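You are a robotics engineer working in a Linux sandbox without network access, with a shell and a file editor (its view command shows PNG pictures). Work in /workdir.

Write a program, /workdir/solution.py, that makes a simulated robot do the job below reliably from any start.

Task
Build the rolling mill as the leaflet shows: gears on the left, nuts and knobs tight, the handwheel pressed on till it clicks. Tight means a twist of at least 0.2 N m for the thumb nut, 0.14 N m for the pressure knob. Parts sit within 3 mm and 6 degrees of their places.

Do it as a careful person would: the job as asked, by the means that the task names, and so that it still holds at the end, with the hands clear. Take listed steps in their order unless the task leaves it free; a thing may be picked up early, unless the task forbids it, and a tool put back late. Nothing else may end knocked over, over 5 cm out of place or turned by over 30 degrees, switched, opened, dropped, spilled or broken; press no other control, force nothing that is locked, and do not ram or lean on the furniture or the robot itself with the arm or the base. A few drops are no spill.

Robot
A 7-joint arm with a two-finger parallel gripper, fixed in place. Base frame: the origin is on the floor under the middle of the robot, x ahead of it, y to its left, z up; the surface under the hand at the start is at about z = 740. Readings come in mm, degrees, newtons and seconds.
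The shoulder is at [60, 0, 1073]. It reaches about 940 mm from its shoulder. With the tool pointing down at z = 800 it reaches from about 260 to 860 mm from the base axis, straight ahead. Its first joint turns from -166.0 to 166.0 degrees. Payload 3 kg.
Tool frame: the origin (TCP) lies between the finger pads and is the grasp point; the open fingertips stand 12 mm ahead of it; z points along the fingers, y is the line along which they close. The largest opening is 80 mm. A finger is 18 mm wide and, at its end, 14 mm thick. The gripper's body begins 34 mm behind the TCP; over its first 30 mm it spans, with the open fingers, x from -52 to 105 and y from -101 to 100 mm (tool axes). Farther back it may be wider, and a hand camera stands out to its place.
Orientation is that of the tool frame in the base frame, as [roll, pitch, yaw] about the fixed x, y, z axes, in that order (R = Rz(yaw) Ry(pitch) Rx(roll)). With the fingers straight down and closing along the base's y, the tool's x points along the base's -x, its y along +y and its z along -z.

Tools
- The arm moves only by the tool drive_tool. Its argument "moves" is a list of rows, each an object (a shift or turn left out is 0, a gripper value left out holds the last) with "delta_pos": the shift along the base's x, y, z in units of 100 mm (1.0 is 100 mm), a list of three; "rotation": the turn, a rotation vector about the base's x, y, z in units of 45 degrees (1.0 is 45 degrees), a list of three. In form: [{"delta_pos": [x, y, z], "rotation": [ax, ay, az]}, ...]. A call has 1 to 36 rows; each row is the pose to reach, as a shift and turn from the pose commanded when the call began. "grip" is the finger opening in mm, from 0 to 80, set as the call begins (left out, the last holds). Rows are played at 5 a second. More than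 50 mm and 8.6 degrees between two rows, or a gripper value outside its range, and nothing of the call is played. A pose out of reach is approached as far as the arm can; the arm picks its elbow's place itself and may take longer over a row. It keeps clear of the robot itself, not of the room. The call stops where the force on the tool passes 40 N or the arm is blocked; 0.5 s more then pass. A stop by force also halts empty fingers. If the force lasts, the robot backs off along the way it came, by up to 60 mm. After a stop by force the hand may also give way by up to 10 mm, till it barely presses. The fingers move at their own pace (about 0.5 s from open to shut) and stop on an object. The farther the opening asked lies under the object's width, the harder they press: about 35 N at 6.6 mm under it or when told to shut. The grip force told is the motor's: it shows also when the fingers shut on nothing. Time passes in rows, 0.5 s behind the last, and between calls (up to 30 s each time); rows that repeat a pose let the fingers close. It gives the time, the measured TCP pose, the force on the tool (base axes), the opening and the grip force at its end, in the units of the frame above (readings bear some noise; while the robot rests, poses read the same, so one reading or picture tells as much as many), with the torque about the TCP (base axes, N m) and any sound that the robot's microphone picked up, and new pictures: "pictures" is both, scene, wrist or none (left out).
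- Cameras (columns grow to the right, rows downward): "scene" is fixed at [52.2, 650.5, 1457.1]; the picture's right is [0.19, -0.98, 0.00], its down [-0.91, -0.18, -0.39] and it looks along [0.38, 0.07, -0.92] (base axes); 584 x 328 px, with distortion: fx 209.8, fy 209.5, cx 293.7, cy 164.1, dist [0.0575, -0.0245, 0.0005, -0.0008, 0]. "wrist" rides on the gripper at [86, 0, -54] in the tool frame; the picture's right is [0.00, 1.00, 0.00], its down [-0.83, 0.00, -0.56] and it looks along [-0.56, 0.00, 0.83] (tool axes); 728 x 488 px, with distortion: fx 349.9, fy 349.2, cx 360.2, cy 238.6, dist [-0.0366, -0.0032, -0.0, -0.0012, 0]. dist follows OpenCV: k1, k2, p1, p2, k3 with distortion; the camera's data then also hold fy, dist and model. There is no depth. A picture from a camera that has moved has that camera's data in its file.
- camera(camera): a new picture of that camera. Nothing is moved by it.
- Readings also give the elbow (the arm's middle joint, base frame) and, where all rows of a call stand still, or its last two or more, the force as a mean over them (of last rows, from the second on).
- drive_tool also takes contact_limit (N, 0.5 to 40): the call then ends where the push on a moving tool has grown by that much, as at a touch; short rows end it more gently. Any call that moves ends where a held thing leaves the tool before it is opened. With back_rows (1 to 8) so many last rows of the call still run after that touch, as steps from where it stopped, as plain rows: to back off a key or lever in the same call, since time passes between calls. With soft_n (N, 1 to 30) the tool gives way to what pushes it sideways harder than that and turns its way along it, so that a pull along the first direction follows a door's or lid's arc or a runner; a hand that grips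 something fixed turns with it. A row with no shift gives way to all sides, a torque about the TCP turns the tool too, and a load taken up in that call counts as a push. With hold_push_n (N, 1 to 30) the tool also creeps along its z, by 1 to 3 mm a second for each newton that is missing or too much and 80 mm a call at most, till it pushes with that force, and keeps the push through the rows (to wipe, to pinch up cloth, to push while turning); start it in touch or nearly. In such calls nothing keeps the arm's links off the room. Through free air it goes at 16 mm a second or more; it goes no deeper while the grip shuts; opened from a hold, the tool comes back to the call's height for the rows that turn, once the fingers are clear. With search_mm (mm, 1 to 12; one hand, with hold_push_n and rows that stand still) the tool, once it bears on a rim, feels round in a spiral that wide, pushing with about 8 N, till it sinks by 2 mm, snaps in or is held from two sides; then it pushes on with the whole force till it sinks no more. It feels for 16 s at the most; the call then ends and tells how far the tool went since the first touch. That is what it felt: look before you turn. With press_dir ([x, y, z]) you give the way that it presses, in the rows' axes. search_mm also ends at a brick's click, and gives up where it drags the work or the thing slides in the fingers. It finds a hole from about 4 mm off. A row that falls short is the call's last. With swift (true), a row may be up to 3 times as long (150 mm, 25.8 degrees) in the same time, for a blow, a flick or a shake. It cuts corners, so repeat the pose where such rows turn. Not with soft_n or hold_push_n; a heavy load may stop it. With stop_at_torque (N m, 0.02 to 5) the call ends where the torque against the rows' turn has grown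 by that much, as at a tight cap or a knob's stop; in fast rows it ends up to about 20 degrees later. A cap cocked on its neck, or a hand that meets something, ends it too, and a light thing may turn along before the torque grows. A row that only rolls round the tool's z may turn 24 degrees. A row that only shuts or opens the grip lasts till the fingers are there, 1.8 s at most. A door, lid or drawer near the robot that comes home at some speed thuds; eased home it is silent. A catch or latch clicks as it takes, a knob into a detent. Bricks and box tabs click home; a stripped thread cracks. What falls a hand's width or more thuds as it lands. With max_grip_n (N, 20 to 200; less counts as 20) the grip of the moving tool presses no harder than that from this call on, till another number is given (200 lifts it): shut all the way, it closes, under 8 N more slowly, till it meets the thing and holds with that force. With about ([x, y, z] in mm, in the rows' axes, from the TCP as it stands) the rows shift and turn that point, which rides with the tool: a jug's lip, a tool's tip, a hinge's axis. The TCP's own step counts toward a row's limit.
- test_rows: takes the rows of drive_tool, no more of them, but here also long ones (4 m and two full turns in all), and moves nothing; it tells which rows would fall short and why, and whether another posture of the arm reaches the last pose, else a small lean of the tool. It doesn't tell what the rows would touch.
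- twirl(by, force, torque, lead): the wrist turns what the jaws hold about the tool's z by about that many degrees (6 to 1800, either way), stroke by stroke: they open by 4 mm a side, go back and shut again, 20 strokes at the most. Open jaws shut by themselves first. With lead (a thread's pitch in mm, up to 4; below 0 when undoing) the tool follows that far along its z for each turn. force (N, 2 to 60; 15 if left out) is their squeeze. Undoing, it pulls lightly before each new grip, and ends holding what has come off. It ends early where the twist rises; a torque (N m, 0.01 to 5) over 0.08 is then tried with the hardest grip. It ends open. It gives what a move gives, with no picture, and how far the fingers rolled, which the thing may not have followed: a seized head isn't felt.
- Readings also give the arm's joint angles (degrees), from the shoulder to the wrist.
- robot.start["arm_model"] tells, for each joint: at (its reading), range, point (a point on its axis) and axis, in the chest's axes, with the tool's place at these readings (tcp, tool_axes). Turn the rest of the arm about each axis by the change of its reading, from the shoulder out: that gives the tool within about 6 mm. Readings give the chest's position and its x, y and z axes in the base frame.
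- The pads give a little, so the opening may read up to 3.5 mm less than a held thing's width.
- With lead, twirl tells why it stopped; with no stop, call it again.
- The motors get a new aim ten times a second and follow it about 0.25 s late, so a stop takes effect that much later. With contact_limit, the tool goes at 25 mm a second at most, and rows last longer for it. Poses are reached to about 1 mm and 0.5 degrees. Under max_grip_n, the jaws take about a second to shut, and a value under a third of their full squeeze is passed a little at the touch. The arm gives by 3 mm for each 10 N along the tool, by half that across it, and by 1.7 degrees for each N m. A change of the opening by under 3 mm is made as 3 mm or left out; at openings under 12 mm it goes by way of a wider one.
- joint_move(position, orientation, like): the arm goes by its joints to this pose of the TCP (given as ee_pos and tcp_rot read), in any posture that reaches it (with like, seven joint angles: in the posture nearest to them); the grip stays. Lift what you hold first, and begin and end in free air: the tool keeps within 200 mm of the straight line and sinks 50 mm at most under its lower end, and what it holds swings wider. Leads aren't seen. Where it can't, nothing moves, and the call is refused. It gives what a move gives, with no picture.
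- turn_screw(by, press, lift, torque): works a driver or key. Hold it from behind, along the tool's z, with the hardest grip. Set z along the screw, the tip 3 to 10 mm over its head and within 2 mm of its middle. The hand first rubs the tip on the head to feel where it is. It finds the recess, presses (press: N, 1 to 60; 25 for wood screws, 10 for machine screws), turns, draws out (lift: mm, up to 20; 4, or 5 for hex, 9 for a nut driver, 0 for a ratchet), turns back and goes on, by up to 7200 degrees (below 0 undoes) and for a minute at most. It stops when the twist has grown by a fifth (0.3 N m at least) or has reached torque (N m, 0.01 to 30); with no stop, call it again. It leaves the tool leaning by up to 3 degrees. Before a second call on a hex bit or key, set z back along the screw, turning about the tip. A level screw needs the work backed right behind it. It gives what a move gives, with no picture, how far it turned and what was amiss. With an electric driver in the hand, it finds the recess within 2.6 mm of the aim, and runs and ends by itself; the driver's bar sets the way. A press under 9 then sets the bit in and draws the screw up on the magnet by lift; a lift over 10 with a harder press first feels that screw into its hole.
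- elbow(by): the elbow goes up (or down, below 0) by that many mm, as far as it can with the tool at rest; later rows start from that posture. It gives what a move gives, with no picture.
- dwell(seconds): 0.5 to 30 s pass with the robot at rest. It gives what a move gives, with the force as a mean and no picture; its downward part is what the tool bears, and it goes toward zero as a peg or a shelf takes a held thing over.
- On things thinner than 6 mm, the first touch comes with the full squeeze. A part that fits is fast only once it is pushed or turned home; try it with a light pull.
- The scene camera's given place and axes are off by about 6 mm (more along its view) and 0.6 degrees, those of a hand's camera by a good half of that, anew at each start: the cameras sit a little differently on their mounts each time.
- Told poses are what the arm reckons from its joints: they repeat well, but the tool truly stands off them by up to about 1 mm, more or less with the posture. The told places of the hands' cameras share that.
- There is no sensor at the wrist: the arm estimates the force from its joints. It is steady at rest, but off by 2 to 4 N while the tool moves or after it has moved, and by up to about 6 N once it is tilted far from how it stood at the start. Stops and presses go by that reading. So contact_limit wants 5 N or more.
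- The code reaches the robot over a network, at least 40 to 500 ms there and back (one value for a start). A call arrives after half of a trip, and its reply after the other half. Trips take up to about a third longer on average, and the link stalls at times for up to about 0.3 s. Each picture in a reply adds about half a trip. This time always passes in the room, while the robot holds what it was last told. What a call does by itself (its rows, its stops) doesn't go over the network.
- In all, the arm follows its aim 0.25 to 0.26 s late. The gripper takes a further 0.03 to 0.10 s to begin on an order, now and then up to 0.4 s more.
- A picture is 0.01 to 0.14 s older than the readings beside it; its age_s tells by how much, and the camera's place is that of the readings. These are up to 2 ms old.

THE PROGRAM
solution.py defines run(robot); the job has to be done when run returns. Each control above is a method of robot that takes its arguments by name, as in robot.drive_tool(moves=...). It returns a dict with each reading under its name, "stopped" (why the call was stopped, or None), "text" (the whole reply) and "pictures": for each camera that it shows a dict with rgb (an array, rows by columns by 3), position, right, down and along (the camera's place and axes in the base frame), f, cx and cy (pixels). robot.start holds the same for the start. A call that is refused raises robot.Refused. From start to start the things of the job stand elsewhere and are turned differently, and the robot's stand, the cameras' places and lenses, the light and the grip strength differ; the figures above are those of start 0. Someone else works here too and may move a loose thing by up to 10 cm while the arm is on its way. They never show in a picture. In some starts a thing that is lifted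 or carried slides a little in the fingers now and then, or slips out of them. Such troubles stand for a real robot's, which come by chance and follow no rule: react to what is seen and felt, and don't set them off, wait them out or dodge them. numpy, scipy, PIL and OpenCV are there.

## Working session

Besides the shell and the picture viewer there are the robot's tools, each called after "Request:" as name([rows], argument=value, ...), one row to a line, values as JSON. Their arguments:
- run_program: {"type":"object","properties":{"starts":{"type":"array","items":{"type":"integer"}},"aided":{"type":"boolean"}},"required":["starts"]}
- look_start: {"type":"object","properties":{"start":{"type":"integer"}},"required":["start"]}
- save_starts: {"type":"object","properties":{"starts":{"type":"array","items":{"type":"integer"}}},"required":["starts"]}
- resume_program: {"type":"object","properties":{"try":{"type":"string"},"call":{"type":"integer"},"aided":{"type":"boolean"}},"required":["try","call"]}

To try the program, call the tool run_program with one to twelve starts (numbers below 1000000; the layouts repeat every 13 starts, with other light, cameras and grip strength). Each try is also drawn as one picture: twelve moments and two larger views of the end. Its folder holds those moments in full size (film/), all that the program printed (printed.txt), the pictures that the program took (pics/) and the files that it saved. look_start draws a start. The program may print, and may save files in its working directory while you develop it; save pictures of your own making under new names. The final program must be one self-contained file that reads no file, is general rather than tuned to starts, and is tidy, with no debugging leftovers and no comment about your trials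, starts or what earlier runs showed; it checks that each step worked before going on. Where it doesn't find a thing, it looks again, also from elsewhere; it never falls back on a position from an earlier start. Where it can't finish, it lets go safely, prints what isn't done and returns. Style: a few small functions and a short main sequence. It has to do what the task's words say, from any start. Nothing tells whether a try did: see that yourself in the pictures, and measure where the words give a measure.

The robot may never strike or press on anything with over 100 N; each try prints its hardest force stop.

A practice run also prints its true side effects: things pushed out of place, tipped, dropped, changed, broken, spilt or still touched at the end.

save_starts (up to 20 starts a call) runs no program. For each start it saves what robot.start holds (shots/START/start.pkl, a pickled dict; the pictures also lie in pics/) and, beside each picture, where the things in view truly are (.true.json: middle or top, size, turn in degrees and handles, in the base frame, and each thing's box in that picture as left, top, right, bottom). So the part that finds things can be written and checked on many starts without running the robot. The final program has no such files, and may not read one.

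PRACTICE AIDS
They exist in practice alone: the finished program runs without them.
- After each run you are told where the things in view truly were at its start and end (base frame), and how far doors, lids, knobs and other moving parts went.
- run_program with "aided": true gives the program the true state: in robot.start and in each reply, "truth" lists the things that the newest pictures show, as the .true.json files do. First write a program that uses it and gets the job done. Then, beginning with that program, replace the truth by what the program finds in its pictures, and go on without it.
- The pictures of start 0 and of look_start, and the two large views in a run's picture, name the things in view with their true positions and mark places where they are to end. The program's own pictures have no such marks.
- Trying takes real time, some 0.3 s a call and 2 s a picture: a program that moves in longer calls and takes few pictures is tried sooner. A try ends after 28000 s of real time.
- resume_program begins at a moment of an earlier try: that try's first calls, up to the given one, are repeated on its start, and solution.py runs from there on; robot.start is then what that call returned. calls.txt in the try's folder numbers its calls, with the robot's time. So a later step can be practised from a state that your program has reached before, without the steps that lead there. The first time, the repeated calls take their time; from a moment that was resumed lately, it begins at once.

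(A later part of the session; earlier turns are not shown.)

```bash
cd /workdir; cat src/e_arm.py src/f_ways.py
```

```text
# ---------------------------------------------------------------- the arm

DOWN = turn(y=180)  # fingers down, the camera on the side of -x and looking towards +x
DOWNWARD = DOWN[:3, 2]
LENS = shift(86, 0, -54) @ turn(y=-34.2)  # the hand camera in the tool's frame, looking along its z
HAND = Shape([Block(*([(x * thick, y * 102, z) for x, y in SQUARE] for thick, z in ((19, -34), (31, -60))), PAPER),
              box(PAPER, 62, 204, -105, -60), box(PAPER, 25, 32, -85, -49, -39.5), box(PAPER, 56, 20, -98, -75, 53),
              box(BLACK, 45, 45, -25, 1).at(LENS), rod(PAPER, 104, -235, -105)])


class Joints:
    """The arm's kinematics, from the model that the robot gives."""

    def __init__(self, start):
        model = start["arm_model"]
        chest = pose(np.array(start["chest axes"]).T, start["chest position"])
        self.zero, self.limits = np.array(model["at"], float), np.array(model["range"], float)
        self.points, self.axes = moved(chest, model["point"]), unit(np.array(model["axis"]) @ chest[:3, :3].T)
        self.tool = chest @ pose(np.array(model["tool_axes"]).T, model["tcp"])
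        self.shoulder = self.points[0]

    def forward(self, angles):
        """The tool's pose, and each joint's place and axis."""
        frame, points, axes = np.eye(4), [], []
        for point, axis, by in zip(self.points, self.axes, np.radians(angles - self.zero)):
            points.append(frame[:3, :3] @ point + frame[:3, 3])
            axes.append(frame[:3, :3] @ axis)
            rotation = cv2.Rodrigues(axis * by)[0]
            frame = frame @ pose(rotation, point - rotation @ point)
        return frame @ self.tool, np.array(points), np.array(axes)

    def solve(self, goal, angles):
        """Angles near the given ones that reach the goal with the third joint left as it is, or None."""
        angles, others = np.array(angles, float), [0, 1, 3, 4, 5, 6]
        for _ in range(25):
            tool, points, axes = self.forward(angles)
            miss = np.r_[(goal[:3, 3] - tool[:3, 3]) / 300, cv2.Rodrigues(goal[:3, :3] @ tool[:3, :3].T)[0].ravel()]
            if norm(miss) < 2e-3:
                return angles
            jacobian = np.c_[np.cross(axes, tool[:3, 3] - points) / 300, axes][others].T
            step = np.linalg.solve(jacobian.T @ jacobian + 1e-3 * np.eye(6), jacobian.T @ miss)
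            angles[others] += np.degrees(step) / max(1, 2 * abs(step).max())
        return None

    def follow(self, angles, goals):
        """The angles at each of the goals in turn; None if one is out of reach."""
        chain = [angles]
        for goal in goals:
            chain.append(self.solve(goal, chain[-1]))
            if chain[-1] is None:
                return None
        return np.array(chain[1:])

    def slack(self, chain):
        """How far the angles stay from the joints' limits and from a stretched elbow."""
        return min((chain - self.limits[:, 0]).min(), (self.limits[:, 1] - chain).min(), chain[:, 3].min() - 38)

    def span(self, goal):
        """How far the goal puts the wrist from the shoulder."""
        return norm(goal[:3, 3] - 207 * goal[:3, 2] - self.shoulder)

    def near(self, goal):
        return self.span(goal) < 805

    def strain(self, goal):
        """A cost for a goal that winds the last joint far from the middle of its range, or folds the arm tightly."""
        winding = (heading(goal[:3, 3] - self.shoulder) - heading(-goal[:3, 0]) - self.limits[6].mean() + 180) % 360 - 180
        return abs(winding / 80) ** 3 + max(0, 350 - self.span(goal)) / 2

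    def posture(self, goals):
        """Elbow-up angles for goals that follow each other, or None."""
        if not all(map(self.near, goals)):
            return None
        bearing, roll_middle = heading(goals[0][:3, 3] - self.shoulder), self.limits[6].mean()
        best, best_cost = None, np.inf
        for swing in (0, 25, -25, 50, -50, 75, -75):
            chain = self.follow([bearing - swing, 20, swing, 115, 0, 55, bearing - heading(-goals[0][:3, 0])], goals)
            if chain is not None and abs(np.diff(chain, axis=0)).max(initial=0) < 90:
                chain[:, 6] -= 360 * round((chain[:, 6].mean() - roll_middle) / 360)
                cost = abs(swing) + 6 * max(0, 12 - self.slack(chain))
                if self.slack(chain) > 3 and cost < best_cost:
                    best, best_cost = chain, cost
            if best_cost <= abs(swing) + 25:
                break
        return best


class Arm:
    """The robot's controls, and what it holds."""

    def __init__(self, robot):
        self.robot, self.joints, self.mount = robot, Joints(robot.start), np.eye(4)
        self.held, self.lost, self.in_hand, self.held_gap, self.sounds = None, None, np.eye(4), 0.0, ""
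        self.note(robot.start)

    def note(self, reply):
        """Takes in the readings; gives why the call was stopped, or None."""
        self.reply, self.gap, self.force = reply, reply["finger_gap"], np.array(reply["contact_force"])
        self.tool = pose(Rotation.from_euler("xyz", reply["tcp_rot"], degrees=True).as_matrix(), reply["ee_pos"])
        self.angles, self.sounds = np.array(reply["joint angles"], float), self.sounds + str(reply.get("heard") or "")
        if self.held:
            self.held.frame = self.tool @ self.in_hand
            if self.gap < self.held_gap - 5:
                self.lost, self.held = self.held, None
                raise Trouble(f"the {NAMES[self.lost.kind]} slipped out of the fingers")
        return reply["stopped"]

    def call(self, control, **arguments):
        try:
            return self.note(getattr(self.robot, control)(**arguments))
        except self.robot.Refused as refusal:
            raise Trouble(refusal) from None

    def drive(self, way, spin, count, **options):
        """Shifts and turns the tool in so many even rows; gives why it stopped short, or None."""
        for first in range(0, count, 34):
            parts = np.arange(1, min(34, count - first) + 1) / count
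            rows = [{"delta_pos": (way * part / 100).tolist(), "rotation": (spin * part / 45).tolist()} for part in parts]
            stopped = self.call("drive_tool", moves=rows + rows[-1:], **options)
            if stopped:
                return stopped
        return None

    def line(self, goal, step=30, **options):
        way, spin = goal[:3, 3] - self.tool[:3, 3], rotvec(goal @ inv(self.tool))
        return self.drive(way, spin, int(max(norm(way) / step, norm(spin) / 8)) + 1, **options)

    def trace(self, goals):
        """Takes the tool through poses that lie a row apart; gives why it stopped short, or None."""
        for first in range(0, len(goals), 20):
            rows = [{"delta_pos": ((goal - self.tool)[:3, 3] / 100).tolist(), "rotation": (rotvec(goal @ inv(self.tool)) / 45).tolist()}
                    for goal in goals[first:first + 20]]
            stopped = self.call("drive_tool", moves=rows + rows[-1:])
            if stopped:
                return stopped
        return None

    def settle(self, goal, step=30):
        """Moves straight to the goal and takes out what is left of the miss."""
        for _ in range(2):
            if apart(goal, self.tool) < 0.5 and norm(rotvec(goal @ inv(self.tool))) < 0.4:
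                return
            stopped = self.line(goal, step)
            if stopped:
                raise Trouble(stopped)

    def press(self, way, distance, limit, step=2.0):
        """Pushes on along the way, till the force against the tool reaches the limit, and eases off; gives the distance left."""
        start, rest, left = self.tool[:3, 3], self.force, distance
        for _ in range(6):
            spare, before = limit - (rest - self.force) @ way, left
            if spare < 4 or left < 0.6:
                break
            stopped = self.drive(way * left, np.zeros(3), int(left / step) + 1, contact_limit=float(np.clip(spare, 5, 38)))
            left = distance - (self.tool[:3, 3] - start) @ way
            if stopped and before - left < 1:
                break
        push = (rest - self.force) @ way
        if push > 7:
            self.drive(-way * 0.25 * push, np.zeros(3), 2)
        return left

    def feel_in(self, way):
        """Feels round on the rim of an opening; gives whether the held thing is in it."""
        start = self.tool
        stopped = self.call("drive_tool", moves=[{}] * 3, hold_push_n=8, search_mm=4, press_dir=way.tolist())
        return "two sides" in (stopped or "") or (self.tool - start)[:3, 3] @ way > 2

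    def rise(self, height):
        if self.tool[2, 3] < height - 1:
            self.line(shift(z=height - self.tool[2, 3]) @ self.tool)

    def roll(self, by, step=24, sink=0.0, **options):
        return self.drive(self.tool[:3, 2] * sink, self.tool[:3, 2] * by, int(abs(by) / step) + 1, **options)

    def swing(self, goal, angles):
        """Goes to a pose by the joints, in the posture nearest to the angles."""
        yaw = heading(goal[:3, 0])
        level = turn(z=-yaw) @ goal
        tilts = [heading((level[1, 1], -level[1, 2])), heading((level[0, 0], -level[2, 0])), yaw]
        return self.call("joint_move", position=goal[:3, 3].tolist(), orientation=tilts, like=angles.tolist())

    def grip(self, gap):
        self.call("drive_tool", moves=[{}] * 3, grip=float(min(gap, 80)))

    def hold(self, thing, grip):
        """Shuts the fingers on a thing, which they draw into their middle."""
        self.grip(0)
        if abs(self.gap - grip.width) > 2.5:
            raise Trouble(f"the fingers did not close on the {NAMES[thing.kind]}")
        miss = inv(self.tool) @ thing.frame @ grip.tool
        self.in_hand = shift(miss[0, 3], 0, miss[2, 3]) @ turn(y=rotvec(miss)[1]) @ inv(grip.tool)
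        self.held, self.held_gap = thing, self.gap

    def release(self, gap):
        self.held = None
        self.grip(gap)

    def look(self):
        reply = self.robot.camera(camera="wrist")
        return View(reply["pictures"]["wrist"], self.mount, self.tool, self.gap)


# ---------------------------------------------------------------- free ways, and places to look from

def raised(frame, height):
    return shift(z=max(0.0, height - frame[2, 3])) @ frame


def aimed(target, bearing, lean, distance):
    """The tool's pose that has the camera look at the target, along the bearing and `lean` off straight down."""
    return shift(*target) @ turn(z=bearing) @ turn(y=-lean) @ DOWN @ shift(z=-distance) @ inv(LENS)


def polar(tool):
    """A pose as its bearing, reach and height from the robot's foot, two angles of lean, and its roll."""
    local = turn(z=-heading(tool[:3, 3])) @ tool
    lean = unit(np.cross(DOWNWARD, local[:3, 2])) * angle(DOWNWARD, local[:3, 2])
    return np.r_[heading(tool[:3, 3]), local[0, 3], local[2, 3], lean[:2], heading((inv(turn(*lean) @ DOWN) @ local)[:, 0])]


def arc(start, end, roll):
    """Poses a row apart that lead round the robot from start to end, while the tool rolls by about `roll`."""
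    def poses(count):
        return [turn(z=bearing) @ shift(reach, 0, height) @ turn(x, y) @ DOWN @ turn(z=z)
                for bearing, reach, height, x, y, z in np.linspace(first, last, count + 1)]

    first, last = polar(start), polar(end)
    last[5] += 360 * round((first[5] + roll - last[5]) / 360)
    rough = poses(12)
    return poses(int(12 * max(max(apart(a, b) / 40, norm(rotvec(a @ inv(b))) / 7.2) for a, b in zip(rough, rough[1:]))) + 1)[1:]


def hand_shapes(gap):
    return [(finger_shape(round(gap)), np.eye(4)), (HAND, np.eye(4))]


def headroom(tool, shapes):
    """How far the shapes that ride on the tool stay above the table."""
    return min((shape.corners @ (tool[2] @ frame)[:3]).min() + (tool[2] @ frame)[3] for shape, frame in shapes) - TABLE


class Ways:
    """Tells where the hand and the arm have room among the things known just now."""

    def __init__(self, arm, bench):
        self.arm, self.joints = arm, arm.joints
        self.cloud = np.vstack([np.zeros((0, 3))] + [moved(thing.frame, thing.shape.skin)
                                                     for thing in bench.things if thing is not arm.held])
        self.load = hand_shapes(arm.gap) + ([(arm.held.shape, arm.in_hand)] if arm.held else [])

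    def room(self, tool, shapes):
        """The gap that the shapes which ride on the tool leave to the things; the hand's body counts as 3 mm stouter."""
        local = moved(inv(tool), self.cloud[abs(self.cloud - tool[:3, 3]).max(1) < 260])
        return min(shape.room(moved(inv(frame), local), 30) - 3 * (shape is HAND) for shape, frame in shapes)

    def hand_room(self, tool):
        return min(headroom(tool, self.load), self.room(tool, self.load))

    def arm_room(self, angles):
        """The gap that the forearm and the wrist leave to the table and the things."""
        points = self.joints.forward(angles)[1]
        balls = np.vstack([np.linspace(points[3], points[4], 8), (points[4] + points[6]) / 2])
        tall = self.cloud[self.cloud[:, 2] > balls[:, 2].min() - 110]
        return min(balls[:, 2].min() - TABLE, norm(tall[:, None] - balls, axis=2).min(initial=1e3)) - 58

    def reaches(self, goals):
        chain = self.joints.posture(goals)
        return chain is not None and min(map(self.arm_room, chain)) > 0

    def route(self, goals):
        """The lowest height at which the way to the first goal is free, and a posture there that serves
        the other goals too. None if there is none."""
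        arm, goal = self.arm, goals[0]
        for height in TABLE + np.array([0, 60, 85, 110, 140, 170, 200, 240, 280, 330, 390]):
            start, end = raised(arm.tool, height), raised(goal, height)
            chain = self.joints.posture([end, *goals]) if min(self.hand_room(start), self.hand_room(end)) > 14 else None
            if chain is None or self.arm_room(chain[0]) < 20:
                continue
            path = arc(start, end, chain[0, 6] - arm.angles[6])
            halves = [pose(a[:3, :3], (a + b)[:3, 3] / 2) for a, b in zip(path, [start] + path)]
            if all(self.hand_room(tool) > 13 for tool in path + halves):
                return height, chain[0]
        return None


def travel(arm, bench, *goals):
    """Goes to the first goal through free air. Where the rows fall short, it goes by the joints from high up."""
    route = Ways(arm, bench).route(goals)
    if route is None:
        raise Trouble("no free way leads there")
    height, posture = route
    arm.rise(height)
    stopped = arm.trace(arc(arm.tool, raised(goals[0], height), posture[6] - arm.angles[6]))
    if stopped and "force" not in stopped:
        arm.rise(TABLE + 330)
        stopped = arm.swing(raised(goals[0], TABLE + 330), posture)
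    if not stopped and apart(arm.tool, goals[0]) > 3:
        stopped = arm.line(goals[0])
    if stopped:
        raise Trouble(stopped)


def spread(arm, bench, gap):
    """Sets the empty fingers to an opening, after rising to where there is room for that."""
    ways, gaps = Ways(arm, bench), np.linspace(arm.gap, min(gap, 80), 3)
    if abs(gaps[2] - gaps[0]) > 1.5:
        rise = next(z for z in range(0, 600, 15) if all(ways.room(shift(z=z) @ arm.tool, hand_shapes(each)) > 6 for each in gaps))
        if rise:
            arm.line(shift(z=rise) @ arm.tool)
        arm.grip(gap)


def look_around(arm, bench, target, count, distance=240, about=None):
    """Pictures of a place from directions well apart, in which little hides it (or the thing that it is about)."""
    ways, views = Ways(arm, bench), []
    marks = moved(about.frame, about.shape.skin[::7]) if about else target + np.c_[15 * SQUARE, [0] * 4]
    bearing, others = heading(target - arm.joints.shoulder), [thing for thing in bench.things if thing is not about]
    options = []
    for turned, lean, farther in itertools.product(range(0, 360, 45), (8, 32, 48), (0, 90)):
        tool = aimed(target, bearing + turned, lean, distance + farther)
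        eye = moved(tool, LENS[:3, 3])
        if arm.joints.near(tool) and ways.hand_room(tool) > 25:
            hidden = np.any([each.shape.hides(moved(inv(each.frame), marks), moved(inv(each.frame), eye)) for each in others] +
                            [np.zeros(len(marks))], 0).mean()
            options.append((tool, eye, -100 * hidden - 0.4 * (abs(lean - 32) + farther) - 0.03 * norm(rotvec(tool @ inv(arm.tool)))
                            - arm.joints.strain(tool)))
    while options and len(views) < count:
        spread = [min([60] + [angle(eye - target, view.eye - target) for view in views]) for _, eye, _ in options]
        tool, _, _ = options.pop(int(np.argmax([option[2] + more for option, more in zip(options, spread)])))
        if ways.route([tool]):
            travel(arm, bench, tool)
            views.append(arm.look())
    return views


# ---------------------------------------------------------------- taking stock

def overlook(arm, bench, targets, distance, turned=180):
    """Pictures from straight above those of the targets that the hand gets to."""
    views = []
    for target in targets:
        ways, bearing = Ways(arm, bench), heading(target - arm.joints.shoulder)
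        for more, lean in ((turned, 0), (180, -15), (180, 15), (180, -30)):
            tool = aimed(target, bearing + more, lean, distance)
            if ways.hand_room(tool) > 25 and ways.route([tool]):
                travel(arm, bench, tool)
                views.append(arm.look())
                break
    return views


def find_mill(arm, bench):
    """Looks over the table from high up for the mill's base and the leaflet."""
    arm.rise(TABLE + 390)
    spread(arm, bench, 80)
    views, foot = [], shift(*arm.joints.shoulder[:2], TABLE)
    for reach, bearings in ((560, (85, 55, 25, -5)), (660, (100, 70, 40, 10, -20, -50))):
        views += overlook(arm, bench, [moved(foot @ turn(z=bearing), (reach, 0, 0)) for bearing in bearings], 480)
        bench.table = find_table(views)
        bench.search(views, ["mill"])
        if bench.one("mill"):
            break
    mill = bench.one("mill")
    if not mill:
        raise Trouble("the mill's base was not found")
    mill.frame, mill.loose = shift(*mill.frame[:2, 3], TABLE) @ turn(z=heading(mill.frame[:, 0])), False
    bench.note_leaflet(views)
    return views


def true_camera(arm, bench, views):
    """Fits the mill's base and the camera's mount together, from all sides and from where the hand will work."""
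    mill = bench.one("mill")
    around, close = look_around(arm, bench, mill.middle, 4, 280, mill), []
    for yaw in range(0, 360, 90):
        tool = mill.frame @ turn(z=yaw) @ shift(-15, 0, 175) @ DOWN
        if Ways(arm, bench).route([tool]):
            travel(arm, bench, tool)
            close.append(arm.look())
    bench.prepare(views + around + close, mill)
    used = around + showing_views(views, mill.middle)
    for more, blurs in (([], (8, 6, 4, 4, 3, 2, 2, 2, 1.5)), (close, (4, 3, 2, 2, 1.5, 1.5, 1, 1, 1))):
        for view in more:
            view.mount = around[0].mount
        mill.frame = fit(used + more, mill.shape, mill.frame, LEVEL, blurs=blurs, calibrate=True)
    arm.mount = around[0].mount
    for view in views:
        view.mount = arm.mount
    if judge(around, mill.shape, mill.frame).edges < 0.4:
        raise Trouble("the camera could not be trued on the mill's base")
    return around


def survey(arm, bench, earlier=(), turned=180):
    """Looks over the table round the mill, and finds what is missing."""
    mill = bench.one("mill").frame
    places = [(-270, -110), (-270, 90), (0, 110), (290, 130), (290, -110), (0, -170)]
    views = overlook(arm, bench, [moved(mill, (x, y, 0)) for x, y in places], 360, turned)
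    if earlier:
        bench.table = find_table(views + earlier)
        bench.note_leaflet(views + earlier)
    bench.search(views + list(earlier), COUNTS)
    return views


def locate(arm, bench, kind):
    """A loose part of the kind, as it shows from near by just now, and those views."""
    turns, mill = [180, 90, 270], bench.one("mill")
    spread(arm, bench, 80)
    for _ in range(9):
        doubtful = [thing for thing in bench.loose(*lookalikes(kind)) if len(bench.all(thing.kind)) > COUNTS[thing.kind]]
        known = sorted(bench.loose(kind), key=lambda thing: (not thing.perched, thing.rank, apart(thing.frame, mill.frame))) or doubtful
        if not known and not turns:
            break
        if not known:
            survey(arm, bench, turned=turns.pop(0))
            if kind in bench.missing():
                bench.update(look_around(arm, bench, mill.middle, 5, 270))
            continue
        spot = known[0].middle
        views = look_around(arm, bench, spot, 2 + known[0].perched, 210, known[0])
        thing = bench.review(views, known[0])
        bench.update(views)
        if thing and thing.kind == kind:
            return thing, views
        if not thing and kind in bench.missing():
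            bench.update(look_around(arm, bench, spot, 2, 380))
    raise Stuck(f"no {NAMES[kind]} was found")
```

```bash
cd /workdir; cat src/g_grips.py src/h_job.py
```

```text
# ---------------------------------------------------------------- choosing grips and places

Grip = namedtuple("Grip", "tool width cost", defaults=[0])  # the tool's pose in the part's frame, and the width it closes to
Pick = namedtuple("Pick", "frame grip skew opening")  # the skew turns the hand off the grip; the part turns to suit it
Place = namedtuple("Place", "base seat entry")  # a part's pose in a thing's frame, and how far from there they first touch
ACROSS, ALONG, HOVER = turn(z=90) @ DOWN, turn(z=180) @ DOWN, 45


def top_grips(height, width, *ways):
    return [Grip(shift(z=height + back) @ way, width, 3 * back) for back in (0, 2, 4, 6) for way in ways]


MOUNTING_GRIPS = {
    "short": top_grips(14, 25, ACROSS), "tall": top_grips(26, 25, ACROSS), "black": top_grips(14, 25, ACROSS),
    "grooved": top_grips(4, 31.8, ALONG, DOWN), "plain": top_grips(4, 31.8, ALONG, DOWN), "bridge": top_grips(26.5, 13.8, ALONG),
    "nut": top_grips(14, 25.3, ALONG), "knob": top_grips(-5, 32.2, ALONG), "wheel": top_grips(27, 23.5, ALONG),
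}


def bearing_pinches(height, top):
    return [(shift(z=height / 2) @ ACROSS, 25, 12), (shift(z=top / 2) @ ON_END, top, 12),
            *((shift(x, 0, height / 2), 40, 9) for x in (-11.1, 11.1))]


# Where else a part can be pinched (along the frame's y), how wide it is there, and how far short the fingers may stay.
PINCHES = {
    "short": bearing_pinches(18, 18), "tall": bearing_pinches(33, 33), "black": bearing_pinches(18, 28),
    "grooved": [(UPRIGHT, 31.8, 6)], "plain": [(UPRIGHT, 31.8, 6)], "bridge": [(shift(z=25), 13.8, 6)],
    "nut": [(shift(z=9), 25.3, 12)], "knob": [(shift(z=-6.3), 32.2, 6), (shift(z=-24.3), 10, 6)], "wheel": [(shift(z=25), 23.5, 6)],
}


@lru_cache
def moving_grips(kind):
    return [Grip(frame @ half @ turn(y=pivot) @ shift(aside, 0, -back), width, 2 * back + 5 * abs(aside) + 8 * number)
            for number, (frame, width, spare) in enumerate(PINCHES[kind]) for half in HALF_TURNS for pivot in range(0, 360, 6)
            for back in range(0, spare + 1, 3) for aside in (0, -6, 6)]


def awkward(tool):
    """A cost for the hand's lean, which counts more where one finger is lower than the other."""
    return angle(tool[:3, 2], DOWNWARD) ** 2 / 40 + 40 * abs(tool[2, 1])


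def fits(ways, tool, opening, margin):
    """Whether the open hand can come straight down to the pose."""
    shapes = hand_shapes(opening)
    return headroom(tool, shapes) > 1 and all(ways.room(shift(z=z) @ tool, shapes) > margin for z in (0, 15, 30))


def clearing(thing, grips):
    """The grips that keep the hand off the table, each with the thing's frame as turned for it and the tool's pose."""
    frames = thing.frame @ np.array(ALIKE[thing.kind])
    for grip in grips:
        tools = frames @ grip.tool
        for i in np.flatnonzero((tools[:, 2, 2] < -0.4) & (abs(tools[:, 2, 1]) < 0.55)):
            if headroom(tools[i], hand_shapes(grip.width + 6)) > 1:
                yield grip, frames[i], tools[i]


def picks(ways, thing, grips, skews=(0,)):
    """The ways to take a thing by one of the grips, the best first."""
    costs = [(grip.cost + awkward(tool) + ways.joints.strain(tool), grip, frame) for grip, frame, tool in clearing(thing, grips)]
    options = [(cost + 2 * abs(skew) + 8 * narrower, frame, grip, skew, more, margin) for cost, grip, frame in costs
               for skew in skews for narrower, (more, margin) in enumerate(((20, 2.2), (12, 2.2), (6, 1.2)))]
    for _, frame, grip, skew, more, margin in sorted(options, key=lambda option: option[0]):
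        pick = Pick(frame, grip, skew, grip.width + more)
        tool = approach(frame, pick)
        if ways.joints.near(tool) and fits(ways, tool, pick.opening, margin) and ways.reaches([shift(z=HOVER) @ tool, tool]):
            yield pick


def approach(frame, pick):
    """The tool's pose for a pick of a part that lies at the frame."""
    tool = frame @ pick.grip.tool
    return pose((turn(z=pick.skew) @ tool)[:3, :3], tool[:3, 3])


def roomy_spots(ways, bench, near):
    """A few free spots on the table that are easy to reach, the best first."""
    mill, axis = bench.one("mill").frame, np.arange(-400, 401.0, 20)
    spots = moved(mill, np.stack(np.meshgrid(axis, axis[axis < 130], 0), -1).reshape(-1, 3))
    spots = spots[(abs(norm((spots - ways.joints.shoulder)[:, :2], axis=1) - 560) < 130) & (bench.table.outside(spots) < -60)]
    cloud = ways.cloud[ways.cloud[:, 2] < TABLE + 140][::5]
    room = np.array([(norm(cloud[:, :2] - spot[:2], axis=1) - 0.6 * (cloud[:, 2] - TABLE)).min() for spot in spots])
    merit, found = np.minimum(room, 75) - 0.04 * norm(spots - near, axis=1), []
    for i in np.argsort(-merit):
        if room[i] > 32 and len(found) < 4 and all(norm(spots[i] - spot) > 70 for spot in found):
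            found.append(spots[i])
    return found


def places(ways, bench, thing, rank):
    """Where the thing could be set down to lie in the way of that rank; a knob stands upright in the holder."""
    holder, mill = bench.one("holder"), bench.one("mill")
    if thing.kind == "knob" and rank == 0:
        seats = [shift(0, y, 55.5) for y in (-35, 35) if holder]
        return [Place(holder, seat @ spin, 11.7) for seat in seats for spin in SPINS
                if all(apart(holder.frame @ seat, knob.frame) > 25 for knob in bench.all("knob") if knob is not thing)]
    rest = resting(thing.kind, RESTS[thing.kind][rank][0])
    return [Place(None, shift(*spot) @ turn(z=heading(mill.frame[:, 0]) + yaw) @ rest, 0)
            for spot in roomy_spots(ways, bench, thing.middle) for yaw in (0, 180, 90, 270, 45, 135, 225, 315)]


def seat_of(place):
    return place.base.frame @ place.seat if place.base else place.seat


def tipped(thing, place, grip):
    """The place, and on the table also those at which the part is let go tipped about the pinch and falls flat."""
    def grounded(by):
        seat = place.seat @ grip.tool @ turn(y=by) @ inv(grip.tool)
        return shift(z=TABLE - moved(seat, thing.shape.corners)[:, 2].min()) @ seat

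    yield 0, place
    for side in () if place.base else (-1, 1):
        for tip in range(12, 49, 12):
            if np.diff([moved(grounded(side * (tip + more)), thing.shape.middle)[2] for more in (0, 10)]) < 0:
                break
            yield tip, place._replace(seat=grounded(side * tip))


def handy_end(thing, place, grip):
    """The cost of letting go of that grip at the place, and the place as tipped for it; None if the hand meets the table."""
    ends = [(awkward(tool) + 3 * tip, each) for tip, each in tipped(thing, place, grip) for tool in [seat_of(each) @ grip.tool]
            if tool[2, 2] < -0.4 and abs(tool[2, 1]) < 0.35 and headroom(tool, hand_shapes(grip.width + 14)) > 1]
    return min(ends, key=lambda end: end[0], default=None)


def place_for(ways, thing, options, grip):
    """The first of the places at which the hand can let go of that grip, or None."""
    for _, place in filter(None, (handy_end(thing, option, grip) for option in options)):
        tool = seat_of(place) @ grip.tool
        if ways.joints.strain(tool) < 6 and fits(ways, tool, grip.width + 14, 3) and ways.reaches([shift(z=HOVER) @ tool, tool]):
            return place
    return None


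def plan_move(arm, bench, thing):
    """A pick and a place that leave the thing lying in a handier way, or at least at a handier spot."""
    ways = Ways(arm, bench)
    takeable = [grip for grip in moving_grips(thing.kind) if next(clearing(thing, [grip]), None)]
    for rank in range(thing.rank + 1):
        options = places(ways, bench, thing, rank)
        ends = [(grip, handy_end(thing, options[0], grip)) for grip in takeable if options]
        grips = [grip._replace(cost=grip.cost + end[0]) for grip, end in ends if end]
        for pick in itertools.islice(picks(ways, thing, grips, (0, -12, 12, -24, 24)), 40):
            place = place_for(ways, thing, options, pick.grip)
            if place:
                return pick, place
    raise Trouble(f"the {NAMES[thing.kind]} lies where the hand cannot take it")


# ---------------------------------------------------------------- taking, carrying and setting down

def take(arm, bench, thing, pick, views):
    """Takes a thing up, after a last look from right above it."""
    thing.frame, tool = pick.frame, approach(pick.frame, pick)
    spread(arm, bench, pick.opening)
    travel(arm, bench, shift(z=HOVER) @ tool, tool)
    view = arm.look()
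    bench.prepare(views + [view], thing)
    frame = fit([view], thing.shape, thing.frame, LEVEL, blurs=(5, 3, 2, 1.5, 1.5))
    if judge([view], thing.shape, frame).paint < 0.4 or apart(frame, thing.frame) > 4:
        raise Trouble(f"the {NAMES[thing.kind]} is no longer where it was")
    thing.frame = fit(views + [view], thing.shape, frame, LEVEL, blurs=(2, 1.5, 1))
    arm.settle(shift(z=HOVER - 10) @ approach(thing.frame, pick))
    if arm.press(DOWNWARD, HOVER - 10, 9, 4) > 2:
        raise Trouble(f"the fingers met something on their way to the {NAMES[thing.kind]}")
    thing.frame = approach(thing.frame, pick) @ inv(pick.grip.tool)
    arm.hold(thing, pick.grip)
    arm.line(shift(z=30) @ arm.tool, 10)


def check_hold(arm, bench, view):
    """Sees whether the held part has slid down between the fingers, and if so by how much."""
    thing, ways = arm.held, ANY_WAY[[2] if askew(arm.tool, DOWN) < 20 else [0, 2]]
    bench.prepare([view], *bench.things)
    starts = [shift(*slide * way) @ thing.frame for slide in (0, 4, 8, 12) for way in (DOWNWARD, arm.tool[:3, 2])[:len(ways)]]
    frames = [fit([view], thing.shape, frame, ways, arm.tool, (4, 3, 2, 2, 1.5, 1.5)) for frame in starts]
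    merits = [judge([view], thing.shape, frame).merit for frame in frames]
    unslid = max(1, *(merit for merit, frame in zip(merits, frames) if apart(frame, thing.frame) < 3),
                 judge([view], thing.shape, thing.frame).merit)
    if max(merits) > 1.5 * unslid:
        thing.frame = frames[np.argmax(merits)]
        arm.in_hand = inv(arm.tool) @ thing.frame


def depth_left(thing, place):
    return (inv(seat_of(place)) @ thing.frame)[2, 3]


def enter(arm, bench, place):
    """Carries the held part to an opening, lines it up by sight and finds the way in by feel."""
    def tool(lead):
        return seat_of(place) @ shift(z=lead) @ inv(arm.in_hand)

    thing, way = arm.held, -seat_of(place)[:3, 2]
    travel(arm, bench, tool(place.entry + 16), tool(place.entry))
    check_hold(arm, bench, arm.look())
    arm.settle(tool(place.entry + 3), 10)
    if arm.press(way, 9.5, 9) > 1 and not arm.feel_in(way):
        arm.line(shift(*-15 * way) @ arm.tool, 10)
        raise Trouble(f"the {NAMES[thing.kind]} did not find its way into the {NAMES[place.base.kind]}")


def let_go(arm, opening, rise=30):
    arm.release(opening)
    arm.line(shift(z=rise) @ arm.tool, 15)


def set_down(arm, bench, place):
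    """Sets the held part on the table or stands it in the holder."""
    thing, seat = arm.held, seat_of(place)
    if place.base:
        enter(arm, bench, place)
    else:
        travel(arm, bench, shift(z=20) @ seat @ inv(arm.in_hand), seat @ inv(arm.in_hand))
    arm.press(DOWNWARD, (thing.frame - seat)[2, 3] + 1.5, 7)
    if place.base and depth_left(thing, place) > place.entry / 2:
        raise Trouble(f"the {NAMES[thing.kind]} did not go into the {NAMES[place.base.kind]}")
    let_go(arm, arm.gap + 14)
    thing.frame = seat


def fetch(arm, bench, kind):
    """Takes a part of the kind in the grip that mounting needs. One that lies badly is first set down better."""
    for _ in range(6):
        thing, views = locate(arm, bench, kind)
        pick = next(picks(Ways(arm, bench), thing, MOUNTING_GRIPS[kind]), None) if thing.rank == 0 else None
        if pick:
            take(arm, bench, thing, pick, views)
            return thing
        if kind == "knob":
            locate(arm, bench, "holder")
        pick, place = plan_move(arm, bench, thing)
        take(arm, bench, thing, pick, views)
        set_down(arm, bench, place)
    raise Trouble(f"the {NAMES[kind]} could not be set down handily")


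# ---------------------------------------------------------------- the leaflet's steps

def pair(kind, z, y=0.0):
    return [(kind, shift(side * SIDE, side * y, z)) for side in (1, -1)]


STEPS = [*pair("short", SILL), ("grooved", shift(z=44)), *pair("tall", 44), ("plain", shift(z=77)), *pair("black", 77.5),
         ("bridge", shift(z=106)), *pair("nut", 117.5, POST_Y), *pair("knob", 156.5), ("wheel", shift(65, 0, 77) @ LYING @ turn(z=180))]

# From how far before its seat a part is pushed, how near it must get while held, with what force,
# and how low the hand may go for that (in the mill's frame).
Fitting = namedtuple("Fitting", "entry near force lowest", defaults=[0])
FITTINGS = dict(short=Fitting(79.5, 60, 35, 89), tall=Fitting(61.5, 40, 35, 89), black=Fitting(28, 20, 35, 107),
                grooved=Fitting(88, 2.8, 30), plain=Fitting(55, 2.8, 30), bridge=Fitting(28, 2.8, 35),
                nut=Fitting(16.5, 11.5, 7), knob=Fitting(12.7, 12, 7), wheel=Fitting(18.5, 2.8, 33))
Thread = namedtuple("Thread", "hand top opening torque")  # the heights of the hand and of the top when tight
THREADS = dict(nut=Thread(16, 15, 34, 0.3), knob=Thread(-2, 0, 42, 0.25))
WOUND_BACK, WOUND_UP = -175, 95  # the last joint's angles between which a stroke goes


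def mill_place(arm, bench, seat):
    """The held part's place on the mill, turned as suits the arm; one that gets screwed leaves room for a whole stroke."""
    kind, ways = arm.held.kind, Ways(arm, bench)
    options = []
    for number, alike in enumerate(ALIKE[kind] if ALIKE[kind] is SPINS else ALIKE[kind][:1 + (ALIKE[kind] is not ROLLS)]):
        place = Place(bench.one("mill"), seat @ alike, FITTINGS[kind].entry)
        goals = [seat_of(place) @ shift(z=lead) @ inv(arm.in_hand) for lead in (place.entry + 16, 0)]
        chain = ways.joints.posture(goals)
        if chain is not None and ways.hand_room(goals[0]) > 1:
            options.append((abs(chain[0, 6] - WOUND_BACK) if kind in THREADS else number, number, place))
            if kind not in THREADS:
                break
    if not options:
        raise Trouble(f"the arm cannot bring the {NAMES[kind]} to its place")
    return min(options)[2]


def insert(arm, bench, place):
    """Pushes the held part towards its seat. A thread is started and tried with a light pull; the wheel has to click."""
    thing, fitting, way = arm.held, FITTINGS[arm.held.kind], -seat_of(place)[:3, 2]
    arm.sounds = ""
    enter(arm, bench, place)
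    arm.press(way, min(depth_left(thing, place) + 3, arm.tool[2, 3] - TABLE - fitting.lowest), fitting.force)
    went_in = depth_left(thing, place) < fitting.near and (thing.kind != "wheel" or arm.sounds)
    if went_in and thing.kind in THREADS:
        stroke(arm, thing, THREADS[thing.kind].torque)
        went_in = arm.press(-way, 4, 7, 1) > 1.5
    if not went_in:
        arm.line(shift(*(depth_left(thing, place) - place.entry - 10) * way) @ arm.tool, 10)
        raise Trouble(f"the {NAMES[thing.kind]} did not go into its place")


def put_in(arm, bench, kind, seat):
    """Fetches a part and leaves it in its place, though perhaps not yet home."""
    thing = fetch(arm, bench, kind)
    insert(arm, bench, mill_place(arm, bench, seat))
    thing.loose = False
    arm.release(arm.gap + 9)
    if kind not in THREADS:
        arm.line(arm.tool @ shift(z=-30), 15)
    return thing


def feel_top(arm, bench, tool, above, gap, force):
    """Comes down with the fingertips towards a pose; gives how much higher than that they are stopped."""
    spread(arm, bench, gap)
    travel(arm, bench, shift(z=above) @ tool, tool)
    arm.settle(shift(z=above) @ tool)
    beyond = 4 + 0.3 * force
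    return arm.press(DOWNWARD, above + beyond, force) - beyond


def push_home(arm, bench, thing, seat):
    """Pushes a bearing down. A short one lies too deep for the hand, so one finger reaches into its groove from
    the side, and leaves it sideways."""
    mill, side, top = bench.one("mill").frame, np.sign(seat[0, 3]), seat[2, 3] + 2 * thing.shape.half[2]
    above = thing.frame[2, 3] - TABLE - seat[2, 3] + 8
    if thing.kind == "short":
        tools = [mill @ shift(side * out, -27, top - 1) @ turn(z=90 - 90 * side) @ turn(y=lean) @ DOWN @ shift(9, 0, -12)
                 for lean, out in ((45, 47.5), (40, 50.4), (35, 55), (30, 59.7))]
        tool = next((tool for tool in tools if Ways(arm, bench).reaches([shift(z=110) @ tool, tool])), tools[-1])
        high = feel_top(arm, bench, tool, above + 2, 40, 35)
        arm.line(shift(*mill[:3, :3] @ (side * 24, 0, 6)) @ arm.tool, 6)
    else:
        high = feel_top(arm, bench, mill @ shift(seat[0, 3], 0, top + 12) @ ACROSS, above, 0, 35)
    thing.frame = mill @ shift(z=max(high, 0)) @ seat
    if high < -9:
        arm.lost = thing
        raise Trouble(f"the {NAMES[thing.kind]} is not in its slot")
    if high > 3:
        raise Trouble(f"the {NAMES[thing.kind]} stays {high:.0f} mm above its seat")


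def stroke(arm, thing, torque, slowly=False):
    """Turns a nut or knob on about its own axis; gives whether it held against the torque."""
    about = (thing.frame - arm.tool)[:3, 3] * (1, 1, 0)
    by, step = (45, 3) if slowly else (WOUND_UP - arm.angles[6], 18)
    return "torque" in (arm.roll(by, step, by / 290, stop_at_torque=torque, about=about.tolist()) or "")


def regrip(arm, thing, thread, axis):
    """Opens, winds the wrist back and takes hold again."""
    arm.release(thread.opening)
    arm.roll(WOUND_BACK - arm.angles[6])
    arm.settle(shift(*axis[:3, 3]) @ shift(z=thread.hand) @ turn(z=heading(-arm.tool[:3, 0])) @ DOWN, 5)
    arm.grip(0)
    if abs(arm.gap - MOUNTING_GRIPS[thing.kind][0].width) > 3:
        arm.lost = thing
        raise Trouble(f"the {NAMES[thing.kind]} is not on its thread")


def tighten(arm, bench, thing, seat):
    """Screws a nut or knob down till it holds against the torque twice running, and feels that it is down."""
    thread, axis, holds = THREADS[thing.kind], bench.one("mill").frame @ seat, 0
    thing.frame = axis
    if norm((arm.tool - axis)[:2, 3]) > 4 or arm.tool[2, 3] > axis[2, 3] + thread.hand + 22:
        spread(arm, bench, thread.opening)
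        travel(arm, bench, axis @ shift(z=thread.hand) @ ALONG)
    for _ in range(16):
        regrip(arm, thing, thread, axis)
        holds = holds + 1 if stroke(arm, thing, thread.torque, slowly=holds > 0) else 0
        if holds == 3:
            break
    let_go(arm, thread.opening, 28)
    top = shift(*axis[:3, 3]) @ shift(z=thread.top + 12) @ turn(z=heading(-arm.tool[:3, 0])) @ DOWN
    high = feel_top(arm, bench, top, 13, 13, 7)
    if high > 2.5:
        raise Trouble(f"the {NAMES[thing.kind]} stays {high:.0f} mm above its seat")


def put_away(arm, bench):
    """Sets the held part down in the handiest way that works."""
    thing = arm.held
    for rank in range(len(RESTS[thing.kind])):
        ways = Ways(arm, bench)
        place = place_for(ways, thing, places(ways, bench, thing, rank), Grip(inv(arm.in_hand), arm.gap))
        with contextlib.suppress(Trouble):
            if place:
                set_down(arm, bench, place)
        if not arm.held:
            return
    raise Trouble(f"there is no place to set the {NAMES[thing.kind]} down")


def recover(arm, bench):
    """Gets the hand free and empty after a trouble, and looks for a part that was lost."""
    arm.rise(min(arm.tool[2, 3] + 40, TABLE + 250))
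    if arm.held:
        put_away(arm, bench)
    if arm.lost:
        lost, arm.lost = arm.lost, None
        bench.drop(lost)
        bench.fallen = True
        spread(arm, bench, 80)
        bench.update(look_around(arm, bench, np.r_[lost.middle[:2], TABLE + 40], 4, 300))


def mount(arm, bench, kind, seat):
    """Does one step, and takes it up again after a trouble."""
    thing = None
    for attempt in range(8):
        try:
            if attempt:
                recover(arm, bench)
            if thing not in bench.things:
                thing = put_in(arm, bench, kind, seat)
            if kind in THREADS:
                tighten(arm, bench, thing, seat)
            elif kind in ("short", "tall", "black"):
                push_home(arm, bench, thing, seat)
            return
        except Trouble as trouble:
            print(f"Trying again: {trouble}.")
    raise Stuck(f"the {NAMES[kind]} could not be mounted")


def withdraw(arm, bench):
    """Leaves the hand empty and well above the work."""
    for _ in range(3):
        try:
            arm.lost = None
            recover(arm, bench)
            arm.rise(TABLE + 260)
            return
        except Trouble as trouble:
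            print(f"Trying again: {trouble}.")


def run(robot):
    arm, bench, steps = Arm(robot), Bench(), list(STEPS)
    try:
        views = find_mill(arm, bench)
        views += true_camera(arm, bench, views)
        survey(arm, bench, views)
        del views
        while steps:
            mount(arm, bench, *steps[0])
            del steps[0]
        print("The rolling mill is built.")
    except (Trouble, Stuck) as trouble:
        print(f"Stopped: {trouble}. Not mounted: {', '.join(NAMES[kind] for kind, _ in steps)}.")
    withdraw(arm, bench)
```

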